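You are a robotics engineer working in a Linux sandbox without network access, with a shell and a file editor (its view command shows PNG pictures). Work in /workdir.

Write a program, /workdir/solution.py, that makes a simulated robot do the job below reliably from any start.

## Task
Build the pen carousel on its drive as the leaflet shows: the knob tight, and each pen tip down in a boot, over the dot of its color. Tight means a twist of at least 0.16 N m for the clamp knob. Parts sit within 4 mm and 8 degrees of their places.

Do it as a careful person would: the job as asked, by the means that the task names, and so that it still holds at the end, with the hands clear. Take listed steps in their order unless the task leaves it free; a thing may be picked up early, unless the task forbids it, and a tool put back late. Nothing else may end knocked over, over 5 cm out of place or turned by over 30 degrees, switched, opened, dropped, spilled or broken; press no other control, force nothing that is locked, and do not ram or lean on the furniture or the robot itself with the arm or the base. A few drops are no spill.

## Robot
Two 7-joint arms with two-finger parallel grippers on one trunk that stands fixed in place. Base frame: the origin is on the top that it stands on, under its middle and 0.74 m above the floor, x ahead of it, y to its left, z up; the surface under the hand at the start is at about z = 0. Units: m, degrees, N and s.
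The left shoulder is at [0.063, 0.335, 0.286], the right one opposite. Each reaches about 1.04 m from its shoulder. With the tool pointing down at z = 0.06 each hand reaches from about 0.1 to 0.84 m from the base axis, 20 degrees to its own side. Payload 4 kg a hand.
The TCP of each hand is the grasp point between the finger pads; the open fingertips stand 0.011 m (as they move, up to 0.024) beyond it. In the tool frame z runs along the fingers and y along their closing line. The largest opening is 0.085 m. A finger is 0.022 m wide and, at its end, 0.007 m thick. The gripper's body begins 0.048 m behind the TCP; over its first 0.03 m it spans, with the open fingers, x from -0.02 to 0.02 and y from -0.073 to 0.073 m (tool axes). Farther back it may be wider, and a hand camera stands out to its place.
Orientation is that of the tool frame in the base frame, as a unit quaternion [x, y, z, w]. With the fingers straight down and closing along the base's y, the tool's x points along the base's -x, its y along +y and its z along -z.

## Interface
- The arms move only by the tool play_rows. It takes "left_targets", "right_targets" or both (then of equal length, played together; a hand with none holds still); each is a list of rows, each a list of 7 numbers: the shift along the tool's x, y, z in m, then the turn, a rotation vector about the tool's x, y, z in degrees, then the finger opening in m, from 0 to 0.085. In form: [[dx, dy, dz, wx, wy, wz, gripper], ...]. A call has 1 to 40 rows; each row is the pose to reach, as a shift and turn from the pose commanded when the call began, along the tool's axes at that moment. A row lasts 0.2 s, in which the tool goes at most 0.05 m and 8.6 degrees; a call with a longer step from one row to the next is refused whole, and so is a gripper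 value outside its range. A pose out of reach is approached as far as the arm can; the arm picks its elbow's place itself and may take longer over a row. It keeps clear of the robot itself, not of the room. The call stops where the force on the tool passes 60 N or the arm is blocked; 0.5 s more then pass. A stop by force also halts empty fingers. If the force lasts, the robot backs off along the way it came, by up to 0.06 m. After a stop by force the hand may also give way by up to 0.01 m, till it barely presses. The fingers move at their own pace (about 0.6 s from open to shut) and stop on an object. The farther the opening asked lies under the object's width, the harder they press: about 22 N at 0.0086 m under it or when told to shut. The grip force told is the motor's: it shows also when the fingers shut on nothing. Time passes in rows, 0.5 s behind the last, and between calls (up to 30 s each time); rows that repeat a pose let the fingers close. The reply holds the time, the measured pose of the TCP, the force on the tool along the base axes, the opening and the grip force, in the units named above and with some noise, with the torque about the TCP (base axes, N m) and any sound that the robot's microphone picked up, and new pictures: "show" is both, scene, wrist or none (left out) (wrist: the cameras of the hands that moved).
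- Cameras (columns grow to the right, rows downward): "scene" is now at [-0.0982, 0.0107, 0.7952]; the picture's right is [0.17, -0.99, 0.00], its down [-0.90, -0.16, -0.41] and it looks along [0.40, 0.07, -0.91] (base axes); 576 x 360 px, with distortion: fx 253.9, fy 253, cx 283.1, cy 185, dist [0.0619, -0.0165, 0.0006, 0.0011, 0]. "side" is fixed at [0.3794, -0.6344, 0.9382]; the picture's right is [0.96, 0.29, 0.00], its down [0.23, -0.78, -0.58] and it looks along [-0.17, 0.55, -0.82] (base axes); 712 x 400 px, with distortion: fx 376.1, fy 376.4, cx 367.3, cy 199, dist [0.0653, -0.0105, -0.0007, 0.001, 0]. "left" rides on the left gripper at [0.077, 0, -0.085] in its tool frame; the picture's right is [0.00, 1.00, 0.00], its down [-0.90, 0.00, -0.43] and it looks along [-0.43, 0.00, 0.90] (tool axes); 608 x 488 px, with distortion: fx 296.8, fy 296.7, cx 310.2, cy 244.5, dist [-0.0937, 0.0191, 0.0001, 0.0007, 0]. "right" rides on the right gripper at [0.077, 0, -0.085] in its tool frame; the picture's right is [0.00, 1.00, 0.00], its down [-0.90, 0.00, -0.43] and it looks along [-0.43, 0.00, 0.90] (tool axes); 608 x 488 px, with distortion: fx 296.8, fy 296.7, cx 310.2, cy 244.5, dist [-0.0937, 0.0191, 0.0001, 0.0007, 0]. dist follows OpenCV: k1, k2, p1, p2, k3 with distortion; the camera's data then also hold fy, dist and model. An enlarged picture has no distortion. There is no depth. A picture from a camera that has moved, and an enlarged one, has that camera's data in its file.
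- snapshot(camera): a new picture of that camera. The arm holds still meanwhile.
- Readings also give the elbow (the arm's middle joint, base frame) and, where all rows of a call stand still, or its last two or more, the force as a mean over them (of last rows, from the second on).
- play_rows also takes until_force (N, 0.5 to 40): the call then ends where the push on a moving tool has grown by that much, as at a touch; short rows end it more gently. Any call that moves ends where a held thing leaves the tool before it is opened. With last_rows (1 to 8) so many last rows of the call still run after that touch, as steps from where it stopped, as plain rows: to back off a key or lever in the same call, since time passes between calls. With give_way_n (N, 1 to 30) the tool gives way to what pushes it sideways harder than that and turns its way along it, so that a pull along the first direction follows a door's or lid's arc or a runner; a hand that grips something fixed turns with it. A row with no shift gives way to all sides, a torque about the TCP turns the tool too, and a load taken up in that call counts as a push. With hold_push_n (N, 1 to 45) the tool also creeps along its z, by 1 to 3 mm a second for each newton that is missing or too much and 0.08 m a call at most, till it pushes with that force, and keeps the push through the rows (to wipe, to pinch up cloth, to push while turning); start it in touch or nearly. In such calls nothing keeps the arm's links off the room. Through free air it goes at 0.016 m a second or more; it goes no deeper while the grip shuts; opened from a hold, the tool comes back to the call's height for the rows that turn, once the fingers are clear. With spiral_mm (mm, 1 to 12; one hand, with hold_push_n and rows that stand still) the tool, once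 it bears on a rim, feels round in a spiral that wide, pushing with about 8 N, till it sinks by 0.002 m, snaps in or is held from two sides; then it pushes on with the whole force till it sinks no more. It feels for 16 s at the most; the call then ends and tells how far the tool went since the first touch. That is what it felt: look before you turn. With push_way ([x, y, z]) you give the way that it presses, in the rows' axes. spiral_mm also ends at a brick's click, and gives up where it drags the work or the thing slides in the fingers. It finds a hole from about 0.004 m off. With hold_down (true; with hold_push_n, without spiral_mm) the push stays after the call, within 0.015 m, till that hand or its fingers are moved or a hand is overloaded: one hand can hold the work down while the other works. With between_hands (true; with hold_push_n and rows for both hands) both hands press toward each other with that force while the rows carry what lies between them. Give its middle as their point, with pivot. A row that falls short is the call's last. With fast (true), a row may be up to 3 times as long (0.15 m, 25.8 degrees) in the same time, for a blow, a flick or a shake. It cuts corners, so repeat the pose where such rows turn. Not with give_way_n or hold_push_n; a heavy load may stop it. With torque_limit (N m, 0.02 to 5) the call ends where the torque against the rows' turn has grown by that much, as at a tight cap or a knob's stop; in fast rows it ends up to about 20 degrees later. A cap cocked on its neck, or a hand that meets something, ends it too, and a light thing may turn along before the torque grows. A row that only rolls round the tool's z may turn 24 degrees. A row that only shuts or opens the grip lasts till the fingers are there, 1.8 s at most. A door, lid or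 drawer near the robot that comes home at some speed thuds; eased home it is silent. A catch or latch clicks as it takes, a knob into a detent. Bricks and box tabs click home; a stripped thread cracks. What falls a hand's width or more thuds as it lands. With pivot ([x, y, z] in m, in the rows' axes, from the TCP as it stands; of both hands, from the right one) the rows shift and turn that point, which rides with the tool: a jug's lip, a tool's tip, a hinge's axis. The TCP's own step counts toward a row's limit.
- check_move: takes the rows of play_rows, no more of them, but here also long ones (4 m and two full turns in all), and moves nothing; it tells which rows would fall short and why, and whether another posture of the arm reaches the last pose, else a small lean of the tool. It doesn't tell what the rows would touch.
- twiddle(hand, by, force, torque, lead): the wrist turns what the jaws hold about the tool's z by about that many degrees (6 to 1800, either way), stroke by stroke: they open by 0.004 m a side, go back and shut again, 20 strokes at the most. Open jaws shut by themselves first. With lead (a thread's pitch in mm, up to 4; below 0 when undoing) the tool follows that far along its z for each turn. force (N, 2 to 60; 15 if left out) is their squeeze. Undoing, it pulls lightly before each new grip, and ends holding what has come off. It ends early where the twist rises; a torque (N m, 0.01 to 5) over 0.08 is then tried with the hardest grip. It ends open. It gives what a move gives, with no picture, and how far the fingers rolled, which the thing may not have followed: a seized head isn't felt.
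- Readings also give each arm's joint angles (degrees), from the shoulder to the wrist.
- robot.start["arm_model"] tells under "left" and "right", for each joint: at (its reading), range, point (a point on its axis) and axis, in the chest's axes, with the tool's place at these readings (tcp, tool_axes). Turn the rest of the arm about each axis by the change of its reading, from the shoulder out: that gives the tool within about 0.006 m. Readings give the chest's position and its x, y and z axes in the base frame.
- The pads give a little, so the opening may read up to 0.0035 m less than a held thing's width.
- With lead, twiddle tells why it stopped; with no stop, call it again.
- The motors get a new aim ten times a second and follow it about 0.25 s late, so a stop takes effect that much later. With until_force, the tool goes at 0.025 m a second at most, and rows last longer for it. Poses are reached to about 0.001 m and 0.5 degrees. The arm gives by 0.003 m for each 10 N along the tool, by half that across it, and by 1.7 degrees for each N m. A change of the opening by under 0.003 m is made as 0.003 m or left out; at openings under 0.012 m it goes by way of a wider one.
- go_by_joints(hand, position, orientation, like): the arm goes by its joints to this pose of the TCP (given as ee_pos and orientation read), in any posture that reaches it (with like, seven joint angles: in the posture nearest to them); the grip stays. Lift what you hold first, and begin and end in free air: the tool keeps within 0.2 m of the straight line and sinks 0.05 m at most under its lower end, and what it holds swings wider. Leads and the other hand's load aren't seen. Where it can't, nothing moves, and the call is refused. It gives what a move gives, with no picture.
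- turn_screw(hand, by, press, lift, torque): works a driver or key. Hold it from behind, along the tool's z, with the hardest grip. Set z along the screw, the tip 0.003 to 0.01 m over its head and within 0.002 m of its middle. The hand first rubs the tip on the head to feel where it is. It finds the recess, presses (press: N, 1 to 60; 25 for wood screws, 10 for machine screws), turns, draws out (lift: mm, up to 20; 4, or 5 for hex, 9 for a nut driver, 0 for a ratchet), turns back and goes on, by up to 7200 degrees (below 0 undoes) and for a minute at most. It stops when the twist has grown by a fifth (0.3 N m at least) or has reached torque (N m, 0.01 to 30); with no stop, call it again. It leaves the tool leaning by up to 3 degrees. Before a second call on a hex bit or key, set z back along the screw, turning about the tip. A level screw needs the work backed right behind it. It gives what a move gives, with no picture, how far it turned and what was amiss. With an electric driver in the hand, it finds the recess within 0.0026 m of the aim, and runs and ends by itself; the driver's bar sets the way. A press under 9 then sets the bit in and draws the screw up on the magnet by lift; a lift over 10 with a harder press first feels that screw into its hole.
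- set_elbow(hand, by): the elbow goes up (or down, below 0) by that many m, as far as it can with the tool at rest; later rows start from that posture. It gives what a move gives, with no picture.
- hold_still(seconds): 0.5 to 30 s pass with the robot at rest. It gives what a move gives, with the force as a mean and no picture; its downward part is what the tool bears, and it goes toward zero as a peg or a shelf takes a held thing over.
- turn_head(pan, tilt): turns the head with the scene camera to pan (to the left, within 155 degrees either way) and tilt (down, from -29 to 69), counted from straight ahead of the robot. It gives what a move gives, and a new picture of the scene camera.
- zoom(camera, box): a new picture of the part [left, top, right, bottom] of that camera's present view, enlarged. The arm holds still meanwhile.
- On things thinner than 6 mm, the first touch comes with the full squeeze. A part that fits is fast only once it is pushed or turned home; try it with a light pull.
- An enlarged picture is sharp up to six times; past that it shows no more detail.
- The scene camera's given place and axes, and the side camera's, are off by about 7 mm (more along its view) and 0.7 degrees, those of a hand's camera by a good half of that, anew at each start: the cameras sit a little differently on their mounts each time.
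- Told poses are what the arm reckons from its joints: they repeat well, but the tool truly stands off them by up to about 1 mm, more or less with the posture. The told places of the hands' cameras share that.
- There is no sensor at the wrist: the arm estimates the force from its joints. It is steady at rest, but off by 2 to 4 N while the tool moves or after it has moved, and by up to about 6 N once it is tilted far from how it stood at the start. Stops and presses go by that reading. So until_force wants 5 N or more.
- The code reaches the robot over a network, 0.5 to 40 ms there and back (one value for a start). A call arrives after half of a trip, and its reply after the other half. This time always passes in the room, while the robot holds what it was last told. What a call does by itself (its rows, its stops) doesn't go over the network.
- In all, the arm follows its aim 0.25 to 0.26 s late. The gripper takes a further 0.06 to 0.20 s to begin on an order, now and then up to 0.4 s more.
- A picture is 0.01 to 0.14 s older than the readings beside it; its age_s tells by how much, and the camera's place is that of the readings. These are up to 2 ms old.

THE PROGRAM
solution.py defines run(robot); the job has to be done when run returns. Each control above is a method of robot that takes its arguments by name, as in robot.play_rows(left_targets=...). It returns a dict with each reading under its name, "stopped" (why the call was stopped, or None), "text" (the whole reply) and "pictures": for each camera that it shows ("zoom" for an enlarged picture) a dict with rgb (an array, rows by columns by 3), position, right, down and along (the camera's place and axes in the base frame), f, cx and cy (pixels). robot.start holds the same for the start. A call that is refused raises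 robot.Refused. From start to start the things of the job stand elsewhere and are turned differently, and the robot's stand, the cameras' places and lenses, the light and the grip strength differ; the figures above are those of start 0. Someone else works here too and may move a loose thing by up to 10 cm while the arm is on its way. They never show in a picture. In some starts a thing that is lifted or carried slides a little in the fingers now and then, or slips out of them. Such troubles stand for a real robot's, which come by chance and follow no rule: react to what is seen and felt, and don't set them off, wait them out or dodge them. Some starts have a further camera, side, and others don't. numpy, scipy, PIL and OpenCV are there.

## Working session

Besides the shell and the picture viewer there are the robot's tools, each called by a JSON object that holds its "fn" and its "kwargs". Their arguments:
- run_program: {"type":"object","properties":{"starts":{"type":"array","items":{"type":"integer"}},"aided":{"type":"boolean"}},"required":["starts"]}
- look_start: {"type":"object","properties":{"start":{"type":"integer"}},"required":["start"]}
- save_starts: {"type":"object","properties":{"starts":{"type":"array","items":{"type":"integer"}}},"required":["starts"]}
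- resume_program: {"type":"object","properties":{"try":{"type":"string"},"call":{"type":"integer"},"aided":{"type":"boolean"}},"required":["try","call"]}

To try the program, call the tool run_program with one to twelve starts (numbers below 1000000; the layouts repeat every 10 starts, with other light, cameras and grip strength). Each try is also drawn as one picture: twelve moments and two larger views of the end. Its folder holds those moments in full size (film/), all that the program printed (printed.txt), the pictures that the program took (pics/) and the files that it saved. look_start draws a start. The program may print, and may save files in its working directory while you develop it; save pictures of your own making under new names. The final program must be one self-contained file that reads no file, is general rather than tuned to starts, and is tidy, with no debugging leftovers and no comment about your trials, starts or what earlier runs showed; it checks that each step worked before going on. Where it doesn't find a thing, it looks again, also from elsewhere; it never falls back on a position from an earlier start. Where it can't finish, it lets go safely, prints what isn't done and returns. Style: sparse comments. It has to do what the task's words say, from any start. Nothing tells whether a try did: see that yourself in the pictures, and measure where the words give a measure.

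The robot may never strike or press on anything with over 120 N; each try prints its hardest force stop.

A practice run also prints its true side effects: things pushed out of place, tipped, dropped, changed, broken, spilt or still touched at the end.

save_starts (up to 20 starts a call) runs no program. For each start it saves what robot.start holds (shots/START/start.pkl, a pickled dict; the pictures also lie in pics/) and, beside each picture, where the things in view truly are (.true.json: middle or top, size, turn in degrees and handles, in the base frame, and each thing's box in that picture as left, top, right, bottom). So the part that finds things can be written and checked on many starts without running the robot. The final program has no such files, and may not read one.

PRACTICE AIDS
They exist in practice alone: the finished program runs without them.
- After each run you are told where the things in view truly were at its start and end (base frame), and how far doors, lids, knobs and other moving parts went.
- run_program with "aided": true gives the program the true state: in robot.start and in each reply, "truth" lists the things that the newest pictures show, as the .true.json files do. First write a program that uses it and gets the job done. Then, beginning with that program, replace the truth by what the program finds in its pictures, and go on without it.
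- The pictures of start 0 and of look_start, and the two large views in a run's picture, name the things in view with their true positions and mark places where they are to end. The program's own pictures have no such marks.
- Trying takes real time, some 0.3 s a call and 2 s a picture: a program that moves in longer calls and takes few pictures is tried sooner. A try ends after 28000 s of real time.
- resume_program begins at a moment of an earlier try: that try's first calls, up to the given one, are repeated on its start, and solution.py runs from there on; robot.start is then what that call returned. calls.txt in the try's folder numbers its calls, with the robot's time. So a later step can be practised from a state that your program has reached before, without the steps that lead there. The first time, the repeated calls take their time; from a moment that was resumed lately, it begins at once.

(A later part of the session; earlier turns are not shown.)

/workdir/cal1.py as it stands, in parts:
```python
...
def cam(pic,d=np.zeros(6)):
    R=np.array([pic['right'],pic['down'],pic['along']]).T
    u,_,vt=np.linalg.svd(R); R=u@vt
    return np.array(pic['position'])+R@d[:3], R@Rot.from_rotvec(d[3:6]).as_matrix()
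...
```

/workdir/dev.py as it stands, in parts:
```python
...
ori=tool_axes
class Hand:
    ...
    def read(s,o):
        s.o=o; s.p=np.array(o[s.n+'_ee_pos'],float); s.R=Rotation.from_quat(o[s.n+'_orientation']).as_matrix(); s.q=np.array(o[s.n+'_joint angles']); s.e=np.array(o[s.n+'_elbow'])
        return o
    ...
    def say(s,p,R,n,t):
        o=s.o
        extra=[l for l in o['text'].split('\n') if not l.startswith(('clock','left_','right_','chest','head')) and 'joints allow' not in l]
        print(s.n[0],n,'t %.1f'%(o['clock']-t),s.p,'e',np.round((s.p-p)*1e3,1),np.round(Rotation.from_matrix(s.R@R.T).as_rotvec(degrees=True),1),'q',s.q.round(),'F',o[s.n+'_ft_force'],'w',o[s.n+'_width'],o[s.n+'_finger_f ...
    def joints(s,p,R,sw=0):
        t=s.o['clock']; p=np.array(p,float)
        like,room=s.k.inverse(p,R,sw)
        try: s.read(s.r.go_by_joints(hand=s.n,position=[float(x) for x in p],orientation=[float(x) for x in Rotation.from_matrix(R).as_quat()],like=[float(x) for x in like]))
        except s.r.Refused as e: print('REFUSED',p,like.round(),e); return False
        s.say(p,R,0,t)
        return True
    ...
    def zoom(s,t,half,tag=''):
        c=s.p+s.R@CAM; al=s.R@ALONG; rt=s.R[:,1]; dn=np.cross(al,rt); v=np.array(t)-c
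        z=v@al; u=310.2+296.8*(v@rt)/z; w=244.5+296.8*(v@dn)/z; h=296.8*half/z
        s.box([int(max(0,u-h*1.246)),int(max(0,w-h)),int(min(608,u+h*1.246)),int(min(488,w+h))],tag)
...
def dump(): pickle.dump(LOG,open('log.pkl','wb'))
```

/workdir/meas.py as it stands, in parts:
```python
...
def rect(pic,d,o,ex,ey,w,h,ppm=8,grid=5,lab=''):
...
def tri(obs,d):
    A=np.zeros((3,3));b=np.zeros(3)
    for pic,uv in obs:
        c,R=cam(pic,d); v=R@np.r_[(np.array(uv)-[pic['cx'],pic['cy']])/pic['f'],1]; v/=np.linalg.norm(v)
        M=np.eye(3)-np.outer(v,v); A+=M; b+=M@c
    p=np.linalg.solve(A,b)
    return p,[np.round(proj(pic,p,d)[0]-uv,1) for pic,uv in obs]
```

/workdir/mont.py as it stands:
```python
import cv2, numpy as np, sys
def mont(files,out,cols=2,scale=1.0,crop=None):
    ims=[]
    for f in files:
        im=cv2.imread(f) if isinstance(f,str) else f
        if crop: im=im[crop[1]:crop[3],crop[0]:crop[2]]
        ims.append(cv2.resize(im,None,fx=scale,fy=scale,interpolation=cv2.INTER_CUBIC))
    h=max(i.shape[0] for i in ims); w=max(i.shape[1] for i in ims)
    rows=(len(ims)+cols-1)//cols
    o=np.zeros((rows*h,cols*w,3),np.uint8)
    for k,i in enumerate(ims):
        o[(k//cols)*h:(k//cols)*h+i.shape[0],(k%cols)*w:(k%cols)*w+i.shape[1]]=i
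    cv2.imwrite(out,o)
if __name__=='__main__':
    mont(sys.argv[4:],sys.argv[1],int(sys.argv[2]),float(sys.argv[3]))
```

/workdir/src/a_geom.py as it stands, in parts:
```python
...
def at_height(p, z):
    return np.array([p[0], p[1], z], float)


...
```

View /workdir/v/a.png

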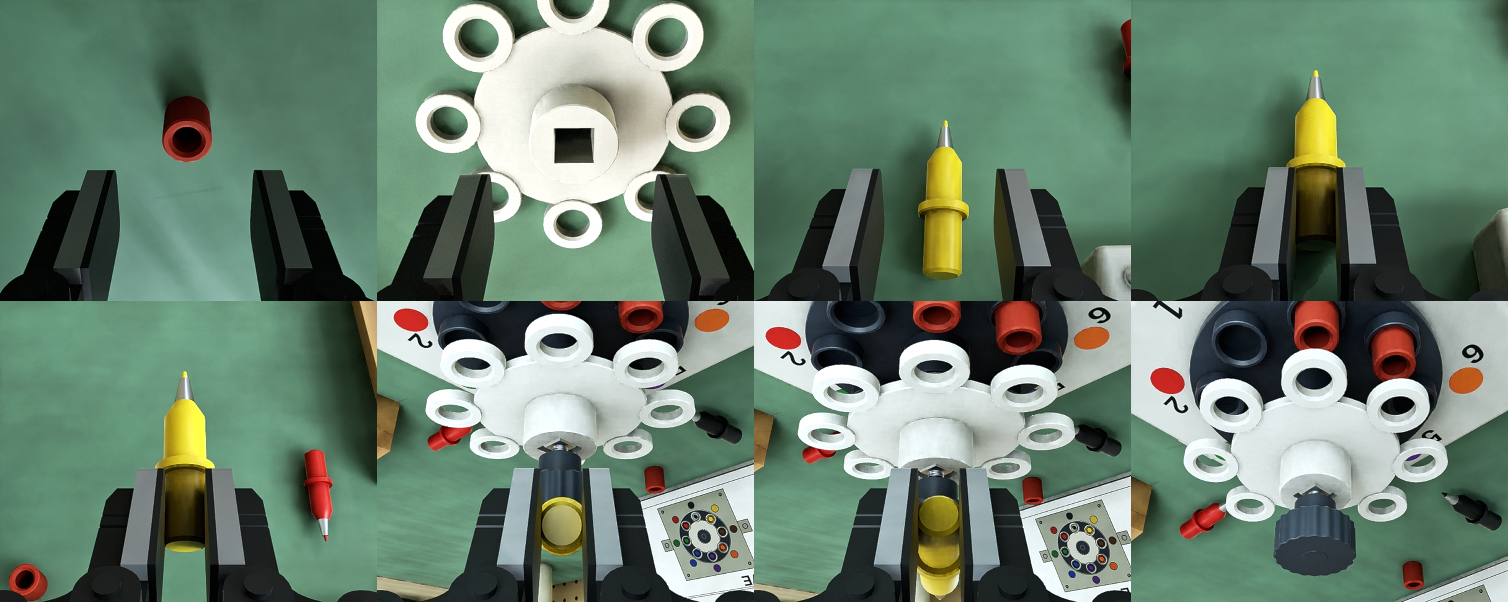

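```bash
cd /workdir
grep -n "hold_still" runs/009_start3/calls.txt; cat > t1.py <<'E'
def run(robot):
    L=Hand(robot,'left'); R=Hand(robot,'right')
    D=np.array([0.3167,-0.0248,0]); Z=np.array([0,0,1.])
    L.joints([0.35,0.2,0.12],ori(-100,-50)); L.zoom(D+Z*0.1,0.025,'k')
    R.joints(D+Z*0.128,ori(50))
    for tq in (0.3,0.3,0.3,0.45,0.7,1.2):
        t=R.o['clock'];p=R.p
        o=R.read(robot.twiddle(hand='right',by=900,force=15,torque=tq,lead=1.0)); print(tq,end=' '); R.say(p,R.R,0,t)
        L.zoom(D+Z*0.1,0.025,'k')
        R.joints(at_height(D,R.p[2]),ori(50))
    dump()
E
cat src/a_geom.py dev.py t1.py > solution.py
```

```text
99:99 190.5 s hold_still
101:101 192.5 s hold_still
```

{"fn": "resume_program", "kwargs": {"try": "009_start3", "call": 102, "aided": true}}

```text
start 3: the program ran to its end; ended at 452 s after 21 calls; force stops 0; side effects: none; picture: runs/010_start3/film.png
truly, at the start (base frame, m): carousel wheel middle [0.405, 0.199, 0.012], turned 120.0 degrees; rubber boot middle [0.205, -0.071, 0.01], turned -69.0 degrees; rubber boot middle [0.301, 0.347, 0.01], turned 62.0 degrees; rubber boot middle [0.361, 0.085, 0.01], turned -155.0 degrees; rubber boot middle [0.199, 0.152, 0.01], turned 98.0 degrees; rubber boot middle [0.177, 0.023, 0.01], turned 50.0 degrees; rubber boot middle [0.522, -0.124, 0.01], turned 162.0 degrees; rubber boot middle [0.406, 0.086, 0.01], turned 79.0 degrees; rubber boot middle [0.175, -0.034, 0.01], turned 33.0 degrees; spacer sleeve middle [0.17, -0.339, 0.009], turned -120.0 degrees; pen guide middle [0.464, -0.334, 0.01], turned 136.0 degrees; black plotter pen middle [0.475, -0.042, 0.008], turned 96.0 degrees; red plotter pen middle [0.358, -0.173, 0.008], turned -1.0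 degrees; green plotter pen middle [0.322, -0.387, 0.008], turned 129.0 degrees; blue plotter pen middle [0.134, -0.126, 0.008], turned 174.0 degrees; purple plotter pen middle [0.21, -0.416, 0.008], turned 90.0 degrees
truly, at the end (base frame, m): carousel wheel middle [0.316, -0.025, 0.041], turned 89.0 degrees; rubber boot middle [0.205, -0.071, 0.01], turned -69.0 degrees; rubber boot middle [0.301, 0.366, 0.008], turned -151.0 degrees; rubber boot middle [0.361, 0.085, 0.01], turned -155.0 degrees; rubber boot middle [0.316, 0.017, 0.043], turned 36.0 degrees; rubber boot middle [0.287, 0.005, 0.043], turned 34.0 degrees; rubber boot middle [0.522, -0.124, 0.01], turned 162.0 degrees; rubber boot middle [0.406, 0.086, 0.01], turned 79.0 degrees; rubber boot middle [0.175, -0.034, 0.01], turned 33.0 degrees; spacer sleeve middle [0.316, -0.025, 0.062], turned -65.0 degrees; pen guide middle [0.316, -0.025, 0.08], turned 180.0 degrees; black plotter pen middle [0.475, -0.042, 0.008], turned 96.0 degrees; red plotter pen middle [0.358, -0.173, 0.008], turned -1.0 degrees; green plotter pen middle [0.322, -0.387, 0.008], turned 129.0 degrees; blue plotter pen middle [0.134, -0.126, 0.008], turned 174.0 degrees; purple plotter pen middle [0.21, -0.416, 0.008], turned 90.0 degrees
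002 0.1199] e [ 0.2  0.2 -0.1] [ 0.   0.2 -0.2] q [-18.  38.  -0. 126. -52.  59. 162.] F [-0.4, 0.5, -1.7] w 0.0216 0.0
r 0 t 11.2 [ 0.3172 -0.0246  0.128 ] e [0.5 0.2 0. ] [0.  0.3 0.1] q [ 50.  26.   1. 111.  -1.  44.   2.] F [-0.4, -0.2, -2.0] w 0.0396 0.1
0.3 r 0 t 63.6 [ 0.3162 -0.0244  0.127 ] e [-1.   0.2 -1. ] [0. 0. 0.] q [  83.   31.   46.  112.  -29.   49. -151.] F [-1.8, -1.3, -1.6] w 0.0444 0.1 fingers rolled: 900.0 strokes: 6
r 0 t 8.3 [ 0.3169 -0.0246  0.1273] e [0.2 0.2 0.3] [-0.   0.1 -0.2] q [ 49.  26.  -0. 111.   0.  44.  -0.] F [-0.4, 0.0, -1.7] w 0.0444 0.0
0.3 r 0 t 57.1 [ 0.316  -0.0253  0.1263] e [-0.9 -0.7 -1. ] [0. 0. 0.] q [ 73.  28.  32. 112. -20.  45. -89.] F [-1.6, -1.4, -1.9] w 0.0448 0.0 fingers rolled: 696.0 strokes: 6 stopped: the twist at the wrist rose to the torque asked for
r 0 t 5.2 [ 0.3165 -0.025   0.1258] e [-0.2 -0.2 -0.5] [0.  0.  0.1] q [ 50.  26.   1. 111.  -0.  43.   1.] F [-1.1, 0.2, -1.7] w 0.0448 0.1
0.3 r 0 t 11.5 [ 0.3163 -0.0248  0.126 ] e [-0.2  0.2  0.2] [0. 0. 0.] q [ 51.  26.   2. 111.  -1.  43.  -4.] F [-2.0, -1.2, -2.5] w 0.0444 0.1 fingers rolled: 2.0 strokes: 2 stopped: the twist at the wrist rose to the torque asked for
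r 0 t 1.0 [ 0.3163 -0.0249  0.126 ] e [-0.4 -0.1  0. ] [ 0.1  0.  -0.1] q [ 50.  26.   0. 111.  -0.  43.   0.] F [-2.0, -0.7, -1.3] w 0.0444 0.0
0.45 r 0 t 11.7 [ 0.3167 -0.0247  0.1258] e [ 0.4  0.2 -0.2] [0. 0. 0.] q [ 52.  26.   3. 111.  -2.  43.  -8.] F [-0.9, -0.5, -0.9] w 0.0436 0.1 fingers rolled: 1.0 strokes: 2 stopped: the twist at the wrist rose to the torque asked for
r 0 t 1.1 [ 0.3165 -0.0247  0.1259] e [-0.2  0.1  0.1] [0.  0.  0.1] q [ 50.  26.   0. 111.   0.  43.   0.] F [-0.8, -0.6, -0.9] w 0.0436 0.1
0.7 r 0 t 41.9 [ 0.3167 -0.0253  0.1264] e [ 0.2 -0.6  0.5] [0. 0. 0.] q [ 64.  26.  19. 112. -12.  44. -52.] F [-1.1, 0.6, -2.2] w 0.0448 0.1 fingers rolled: 226.0 strokes: 5 stopped: it turns too hard, or the strokes slip, at about 0.63 N m
r 0 t 3.4 [ 0.3169 -0.0253  0.1262] e [ 0.2 -0.5 -0.2] [-0.2  0.1 -0. ] q [ 50.  26.   1. 111.  -0.  44.   1.] F [-1.2, -1.2, -1.3] w 0.0448 0.0
1.2 r 0 t 39.7 [ 0.3159 -0.0248  0.1274] e [-1.   0.5  1.2] [0. 0. 0.] q [ 64.  26.  20. 111. -12.  44. -52.] F [-1.4, -1.1, -0.9] w 0.0448 0.0 fingers rolled: 226.0 strokes: 5 stopped: it turns too hard, or the strokes slip, at about 0.66 N m
r 0 t 3.4 [ 0.3165 -0.025   0.1273] e [-0.2 -0.2 -0.1] [-0.1 -0.   0.1] q [ 51.  26.   2. 111.  -1.  43.   1.] F [-2.0, 0.6, -1.6] w 0.0448 0.0
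```

```bash
cd /workdir; python3 -c "
import pickle,cv2
from mont import mont
L=pickle.load(open('runs/010_start3/log.pkl','rb'))
mont([l[4]['rgb'][::-1,::-1,::-1] for l in L],'v/a.png',4,0.55)
"
```

```text
(no output)
```

View /workdir/v/a.png

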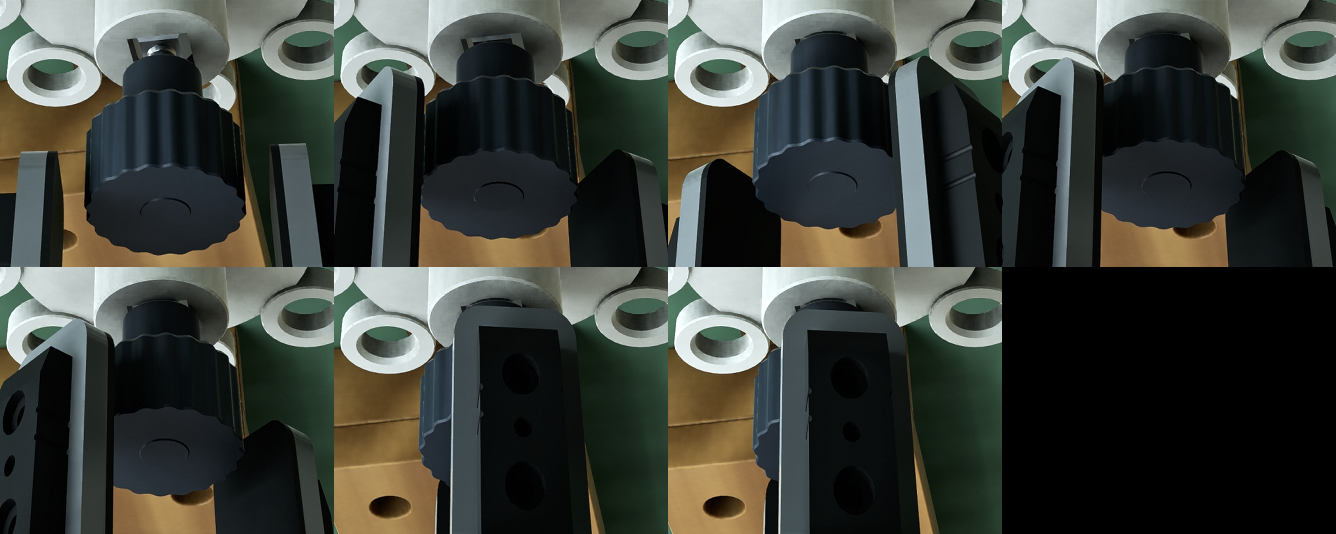

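```bash
cd /workdir
cat > m1.py <<'E'
from meas import *
L=pickle.load(open('runs/006_start3/log.pkl','rb')); L5=pickle.load(open('runs/005_start3/log.pkl','rb')); x=np.load('cal5.npy'); d=x[5:11]
W=[l[4] for l in L if l[0]=='wheel']; z=np.zeros(6)
s=1/0.8
def m(k,u,v,c,r): return W[k],np.array([u*s-608*c,v*s-486*r])
for n,o in (('hub',[m(0,1211,212,2,0),m(1,240,616,0,1),m(2,728,590,1,1)]),('sock',[m(0,1248,63,2,0),m(1,278,466,0,1)]),('sock',[m(0,1182,316,2,0),m(1,212,677,0,1)])):
    print(n,tri(o,z))
h=tri([m(0,1211,212,2,0),m(1,240,616,0,1)],z)[0]
S=[l[4] for l in L if l[0]=='s']; s=1/0.6
def m(k,u,v): return S[k],np.array([u*s-608*(k%4),v*s-486*(k//4)])
for n,o in (('r1',[m(0,216,80),m(1,577,181),m(5,388,411)]),('r2',[m(0,215,155),m(1,575,239),m(5,403,478)]),('r3',[m(1,710,182),m(5,533,411),m(4,170,488)]),('r4',[m(1,697,239),m(5,534,478),m(4,171,543)])):
    print(n,tri(o,d))
W[1]=dict(W[1],rgb=np.clip(W[1]['rgb']*2.,0,255).astype(np.uint8))
u=heading=np.array([W[1]['right']]); 
ims=[rect(W[1],z,[h[0],h[1],h[2]-0.013],[1,0,0],[0,1,0],60,60,5),rect(L5[-1][4],d,[0.29,-0.27,0.045],[0,-1,0],[1,0,0],130,75,3,10)]
mont(ims,'v/a.png',2)
ims=[]
for k in range(10):
    p=pickle.load(open(f'shots/{k}/start.pkl','rb'))['pictures']['scene']
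    X,Y=np.meshgrid(np.arange(0.85,-0.25,-0.004),np.arange(0.75,-0.75,-0.004),indexing='ij')
    c,R=cam(p); v=(np.c_[X.ravel(),Y.ravel(),0*X.ravel()]-c)@R
    uv=cv2.projectPoints(v,np.zeros(3),np.zeros(3),np.array([[p['f'],0,p['cx']],[0,p['fy'],p['cy']],[0,0,1]]),p['dist'])[0].reshape(*X.shape,2).astype(np.float32)
    im=cv2.remap(p['rgb'][:,:,::-1].copy(),uv[...,0],uv[...,1],1); im=(255*(im/255.)**0.6).astype(np.uint8)
    for y in (0.5,0.6,-0.6): cv2.line(im,(int((0.75-y)/0.004),0),(int((0.75-y)/0.004),400),(0,255,255))
    for xx in (0,0.6): cv2.line(im,(0,int((0.85-xx)/0.004)),(400,int((0.85-xx)/0.004)),(0,255,255))
    ims.append(im)
mont(ims,'v/b.png',4)
E
python3 m1.py; grep -o "the arm would[^)]*" runs/007_start3/printed.txt | head -2;  grep -o "the held thing.*" runs/009_start3/printed.txt | head -2
```

```text
hub (array([0.4061, 0.2001, 0.0264]), [array([ 1.4, -2.5]), array([-0.9,  1. ]), array([1.6, 0.6])])
sock (array([0.4458, 0.1895, 0.0105]), [array([ 0.5, -0. ]), array([-0.5, -0. ])])
sock (array([0.365 , 0.2105, 0.0116]), [array([ 0.7, -0. ]), array([-0.7,  0. ])])
r1 (array([ 0.3191, -0.1794,  0.0321]), [array([-0.4,  0.8]), array([0.1, 0.9]), array([-0.2, -1.7])])
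r2 (array([ 0.2348, -0.1802,  0.035 ]), [array([-1.5,  0.2]), array([1.4, 0. ]), array([-0.1, -0.2])])
r3 (array([ 0.3183, -0.3611,  0.0325]), [array([-0.4,  0. ]), array([-0.4, -1. ]), array([0.7, 0.8])])
r4 (array([ 0.2349, -0.36  ,  0.036 ]), [array([-0.2,  0.1]), array([-0.2, -0.4]), array([0.3, 0.2])])
the arm would meet the robot's body; short by 0.026 m and 0.0 degrees
the arm would meet the robot's body; short by 0.008 m and 0.0 degrees
the held thing left the tool; the commanded pose is now the measured one
```

View /workdir/v/a.png

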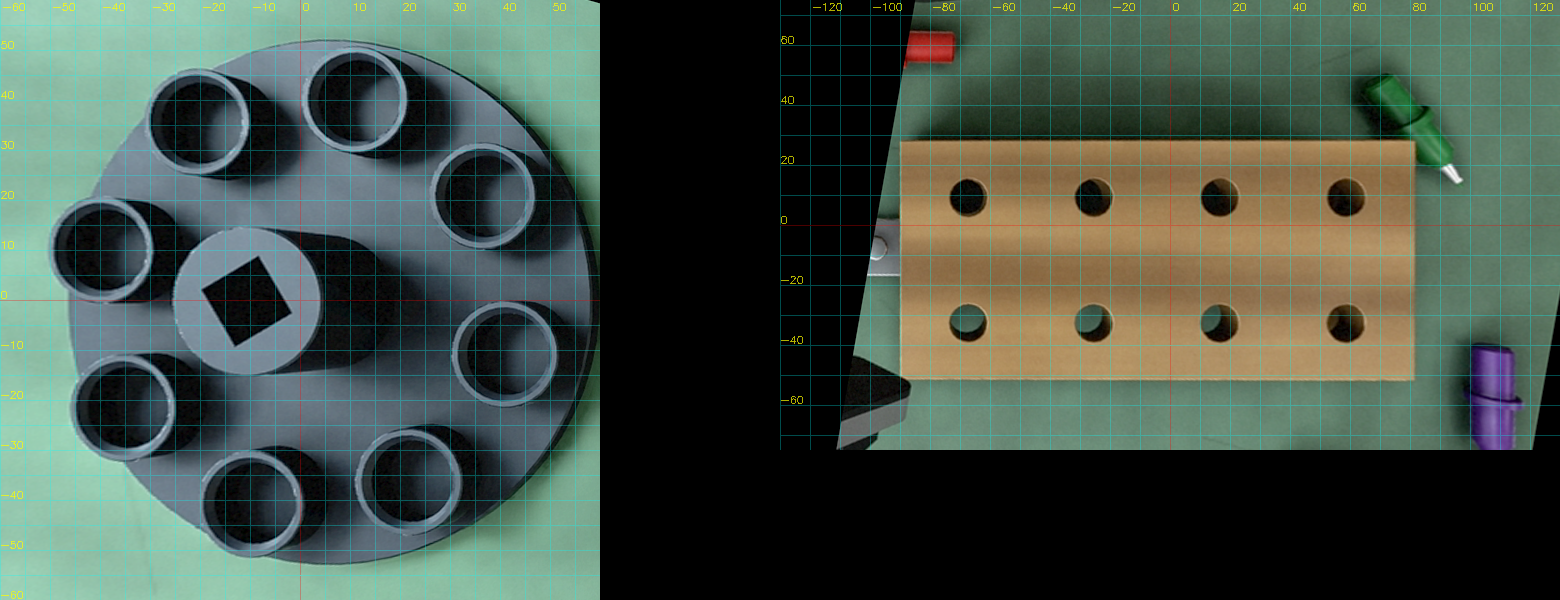

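View /workdir/v/b.png

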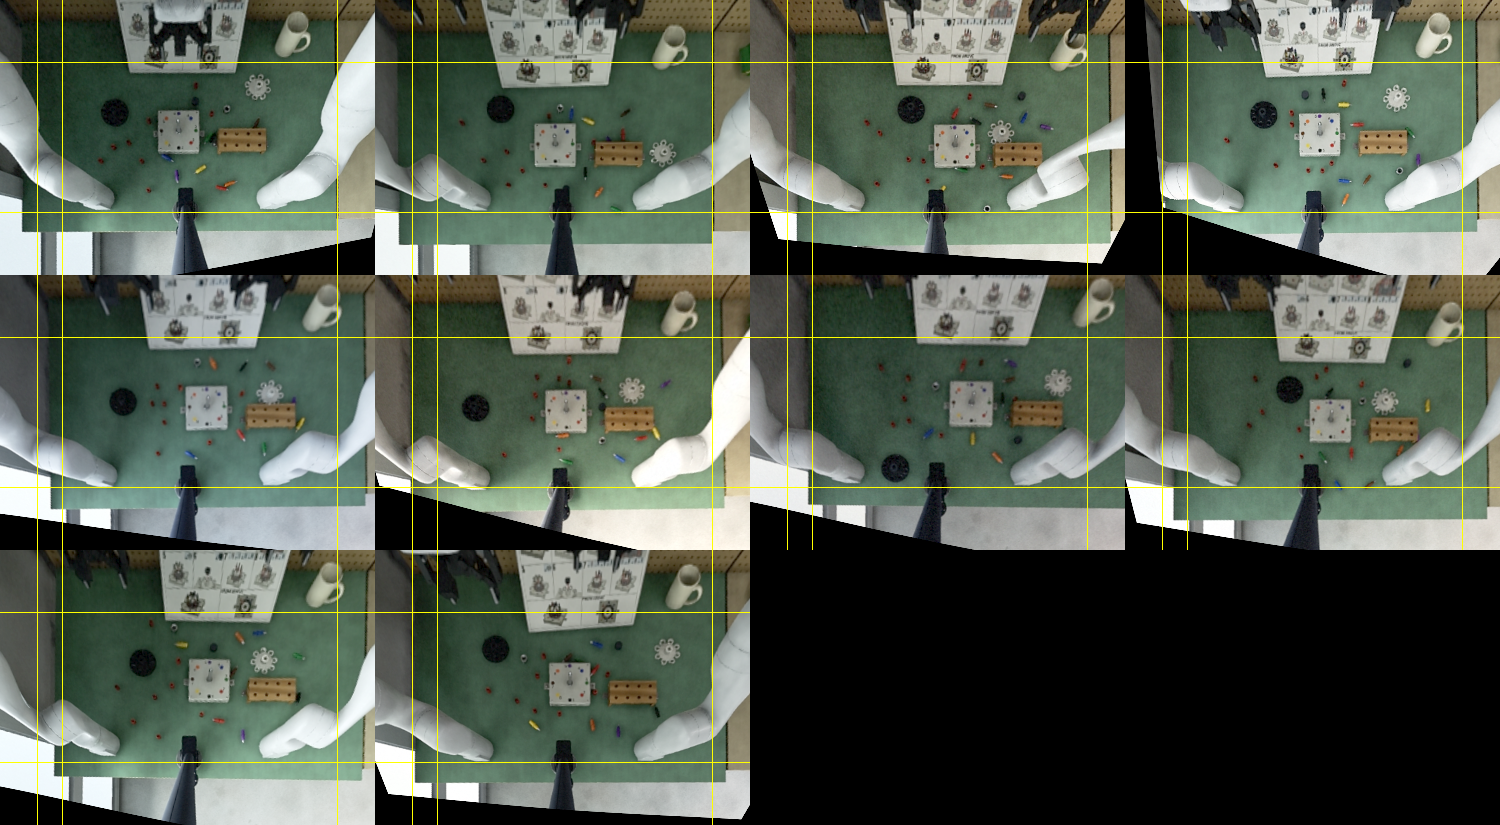

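```bash
cd /workdir && ls -la && cat src/a_geom.py && cat dev.py
```

```text
total 80
drwxr-xr-x  8 agent agent 4096 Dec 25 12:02 .
drwxr-xr-x 22 root  root  4096 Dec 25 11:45 ..
-rw-r--r--  1 agent agent 2907 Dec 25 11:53 base.py
-rw-r--r--  1 agent agent 2308 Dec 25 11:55 cal1.py
-rw-r--r--  1 agent agent  224 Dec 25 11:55 cal5.npy
-rw-r--r--  1 agent agent 3068 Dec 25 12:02 dev.py
-rw-r--r--  1 agent agent 1016 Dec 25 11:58 k0.py
-rw-r--r--  1 agent agent 1887 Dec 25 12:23 m1.py
-rw-r--r--  1 agent agent 1427 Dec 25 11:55 meas.py
-rw-r--r--  1 agent agent  679 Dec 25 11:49 mont.py
drwxr-xr-x  2 agent agent 4096 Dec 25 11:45 pics
drwxr-xr-x 11 agent agent 4096 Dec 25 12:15 runs
drwxr-xr-x 22 agent agent 4096 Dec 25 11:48 shots
-rw-r--r--  1 agent agent 7897 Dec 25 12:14 solution.py
drwxr-xr-x  2 agent agent 4096 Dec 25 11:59 src
drwxr-xr-x  3 agent agent 4096 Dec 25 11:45 start0
-rw-r--r--  1 agent agent  504 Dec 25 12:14 t1.py
drwxr-xr-x  2 agent agent 4096 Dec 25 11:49 v
import math

import cv2
import numpy as np
from scipy import ndimage
from scipy.optimize import least_squares, linear_sum_assignment
from scipy.spatial.transform import Rotation

UP = np.array([0.0, 0.0, 1.0])


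def rot(axis, degrees):
    """Rotation matrices about one axis; degrees may be an array."""
    a = np.radians(np.asarray(degrees, float))
    i = "xyz".index(axis)
    j, k = (i + 1) % 3, (i + 2) % 3
    m = np.zeros(a.shape + (3, 3))
    m[..., i, i] = 1
    m[..., j, j] = m[..., k, k] = np.cos(a)
    m[..., k, j] = np.sin(a)
    m[..., j, k] = -np.sin(a)
    return m


def tool_axes(azimuth, tilt=0.0, roll=0.0):
    """Fingers down, camera side toward azimuth; a tilt below 0 swings the fingertips that way."""
    return rot("z", azimuth) @ rot("x", roll) @ rot("y", tilt) @ np.diag([1.0, -1.0, -1.0])


def heading(degrees):
    a = np.radians(np.asarray(degrees, float))
    return np.stack([np.cos(a), np.sin(a), np.zeros_like(a)], -1)


def bearing(v):
    return np.degrees(np.arctan2(v[..., 1], v[..., 0]))


def wrap(degrees, period=360.0):
    return (degrees + period / 2) % period - period / 2


def unit(v):
    return v / np.maximum(np.linalg.norm(v, axis=-1, keepdims=True), 1e-12)


def at_height(p, z):
    return np.array([p[0], p[1], z], float)


def apart(a, b):
    return float(np.hypot(a[0] - b[0], a[1] - b[1]))


class Kinematics:
    """The arm as a ball joint, an elbow and a ball joint."""

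    def __init__(self, model, chest):
        points, axes = np.array(model["point"]), np.array(model["axis"])
        tcp, frame = np.array(model["tcp"]), np.array(model["tool_axes"]).T
        for j, angle in enumerate(model["at"]):
            back = Rotation.from_rotvec(-axes[j] * angle, degrees=True).as_matrix()
            points[j + 1:] = (points[j + 1:] - points[j]) @ back.T + points[j]
            axes[j + 1:] = axes[j + 1:] @ back.T
            tcp, frame = back @ (tcp - points[j]) + points[j], back @ frame
        self.sign = np.sign(axes.sum(1))
        self.shoulder = np.array([points[0, 0], points[0, 1], points[1, 2]]) + chest
        self.length = np.diff([points[1, 2], points[3, 2], points[5, 2], tcp[2]])
        self.frame = np.round(frame)
        self.range = np.array(model["range"])

    def forward(self, q):
        """Elbow, wrist, TCP and tool axes."""
        a = q * self.sign
        m = rot("z", a[..., 0]) @ rot("y", a[..., 1]) @ rot("z", a[..., 2])
        elbow = self.shoulder + m[..., 2] * self.length[0]
        m = m @ rot("y", a[..., 3])
        wrist = elbow + m[..., 2] * self.length[1]
        m = m @ rot("z", a[..., 4]) @ rot("y", a[..., 5]) @ rot("z", a[..., 6])
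        return elbow, wrist, wrist + m[..., 2] * self.length[2], m @ self.frame

    def inverse(self, p, axes, swivel):
        """Joint angles with the elbow that far from its highest place, and their room to the limits."""
        upper, fore, hand = self.length
        reach = p - hand * axes[..., 2] - self.shoulder
        far = np.linalg.norm(reach, axis=-1, keepdims=True)
        way = reach / far
        along = (upper ** 2 - fore ** 2 + far ** 2) / (2 * far)
        out = np.sqrt(np.maximum(upper ** 2 - along ** 2, 1e-8))
        top = unit(UP - way * way[..., 2:])
        s = np.radians(np.asarray(swivel, float))[..., None]
        elbow = along * way + out * (np.cos(s) * top + np.sin(s) * np.cross(way, top))
        z, lower = unit(elbow), unit(reach - elbow)
        y = unit(np.cross(z, lower))
        m = np.stack([np.cross(y, z), y, z], -1)
        bend = np.degrees(np.arccos(np.clip((z * lower).sum(-1), -1, 1))) * (along < upper)[..., 0]
        rest = np.swapaxes(m @ rot("y", bend), -1, -2) @ axes @ self.frame.T
        a1, a2, a3 = self.ball(m, 2)
        a5, a6, a7 = self.ball(rest, 0)
        q = np.stack([a1, a2, a3, bend, a5, a6, a7], -1) * self.sign
        return q, np.minimum(q - self.range[:, 0], self.range[:, 1] - q)

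    @staticmethod
    def ball(m, least):
        """The z-y-z angles of m, on the branch with the angle of that index within 90 degrees."""
        a = np.degrees([np.arctan2(m[..., 1, 2], m[..., 0, 2]), np.arccos(np.clip(m[..., 2, 2], -1, 1)),
                        np.arctan2(m[..., 2, 1], -m[..., 2, 0])])
        return np.where(np.abs(a[least]) > 90, [wrap(a[0] + 180), -a[1], wrap(a[2] + 180)], a)
import pickle
np.set_printoptions(precision=4,suppress=True,linewidth=200)
CAM=np.array([0.077,0,-0.085]); ALONG=np.array([-0.43,0,0.9028])
LOG=[]
ori=tool_axes
class Hand:
    def __init__(s,robot,name):
        s.r=robot; s.n=name; s.read(robot.start); s.g=min(0.085,robot.start[name+'_width'])
        st=robot.start if 'arm_model' in robot.start else pickle.load(open('/workdir/shots/0/start.pkl','rb'))
        s.k=Kinematics(st['arm_model'][name],np.array(st['chest position']))
    def read(s,o):
        s.o=o; s.p=np.array(o[s.n+'_ee_pos'],float); s.R=Rotation.from_quat(o[s.n+'_orientation']).as_matrix(); s.q=np.array(o[s.n+'_joint angles']); s.e=np.array(o[s.n+'_elbow'])
        return o
    def rows(s,p,R,g=None,step=0.04,turn=8.0):
        g=s.g if g is None else g
        d=s.R.T@(np.array(p)-s.p); w=Rotation.from_matrix(s.R.T@R).as_rotvec(degrees=True)
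        n=max(1,int(math.ceil(np.linalg.norm(d)/step)),int(math.ceil(np.linalg.norm(w)/turn)))
        return [[*map(float,d*k/n),*map(float,w*k/n),g] for k in range(1,n+1)]
    def go(s,p,R=None,g=None,step=0.04,turn=8.0,hold=0,**kw):
        R=s.R if R is None else R
        rows=s.rows(p,R,g,step,turn); rows+= [rows[-1]]*hold
        t=s.o['clock']
        o=s.read(s.r.play_rows(**{s.n+'_targets':rows},**kw))
        if g is not None: s.g=g
        s.say(p,R,len(rows),t)
        return o
    def grip(s,g):
        s.g=g; t=s.o['clock']; p,R=s.p,s.R
        s.read(s.r.play_rows(**{s.n+'_targets':[[0,0,0,0,0,0,g]]})); s.say(p,R,1,t)
    def say(s,p,R,n,t):
        o=s.o
        extra=[l for l in o['text'].split('\n') if not l.startswith(('clock','left_','right_','chest','head')) and 'joints allow' not in l]
        print(s.n[0],n,'t %.1f'%(o['clock']-t),s.p,'e',np.round((s.p-p)*1e3,1),np.round(Rotation.from_matrix(s.R@R.T).as_rotvec(degrees=True),1),'q',s.q.round(),'F',o[s.n+'_ft_force'],'w',o[s.n+'_width'],o[s.n+'_finger_force'],*extra)
    def joints(s,p,R,sw=0):
        t=s.o['clock']; p=np.array(p,float)
        like,room=s.k.inverse(p,R,sw)
        try: s.read(s.r.go_by_joints(hand=s.n,position=[float(x) for x in p],orientation=[float(x) for x in Rotation.from_matrix(R).as_quat()],like=[float(x) for x in like]))
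        except s.r.Refused as e: print('REFUSED',p,like.round(),e); return False
        s.say(p,R,0,t)
        return True
    def look(s,t,R,dist,up=12.0,sw=0):
        d=R@(rot('y',up)@ALONG)
        return s.joints(np.array(t)-d*dist-R@CAM,R,sw)
    def zoom(s,t,half,tag=''):
        c=s.p+s.R@CAM; al=s.R@ALONG; rt=s.R[:,1]; dn=np.cross(al,rt); v=np.array(t)-c
        z=v@al; u=310.2+296.8*(v@rt)/z; w=244.5+296.8*(v@dn)/z; h=296.8*half/z
        s.box([int(max(0,u-h*1.246)),int(max(0,w-h)),int(min(608,u+h*1.246)),int(min(488,w+h))],tag)
    def box(s,box,tag=''):
        o=s.r.zoom(camera=s.n,box=box); LOG.append((tag,s.n,s.p,s.R,o['pictures']['zoom'],o.get('truth')))
    def snap(s,tag=''):
        o=s.r.snapshot(camera=s.n); LOG.append((tag,s.n,s.p,s.R,o['pictures'][s.n],o.get('truth')))
def dump(): pickle.dump(LOG,open('log.pkl','wb'))
```

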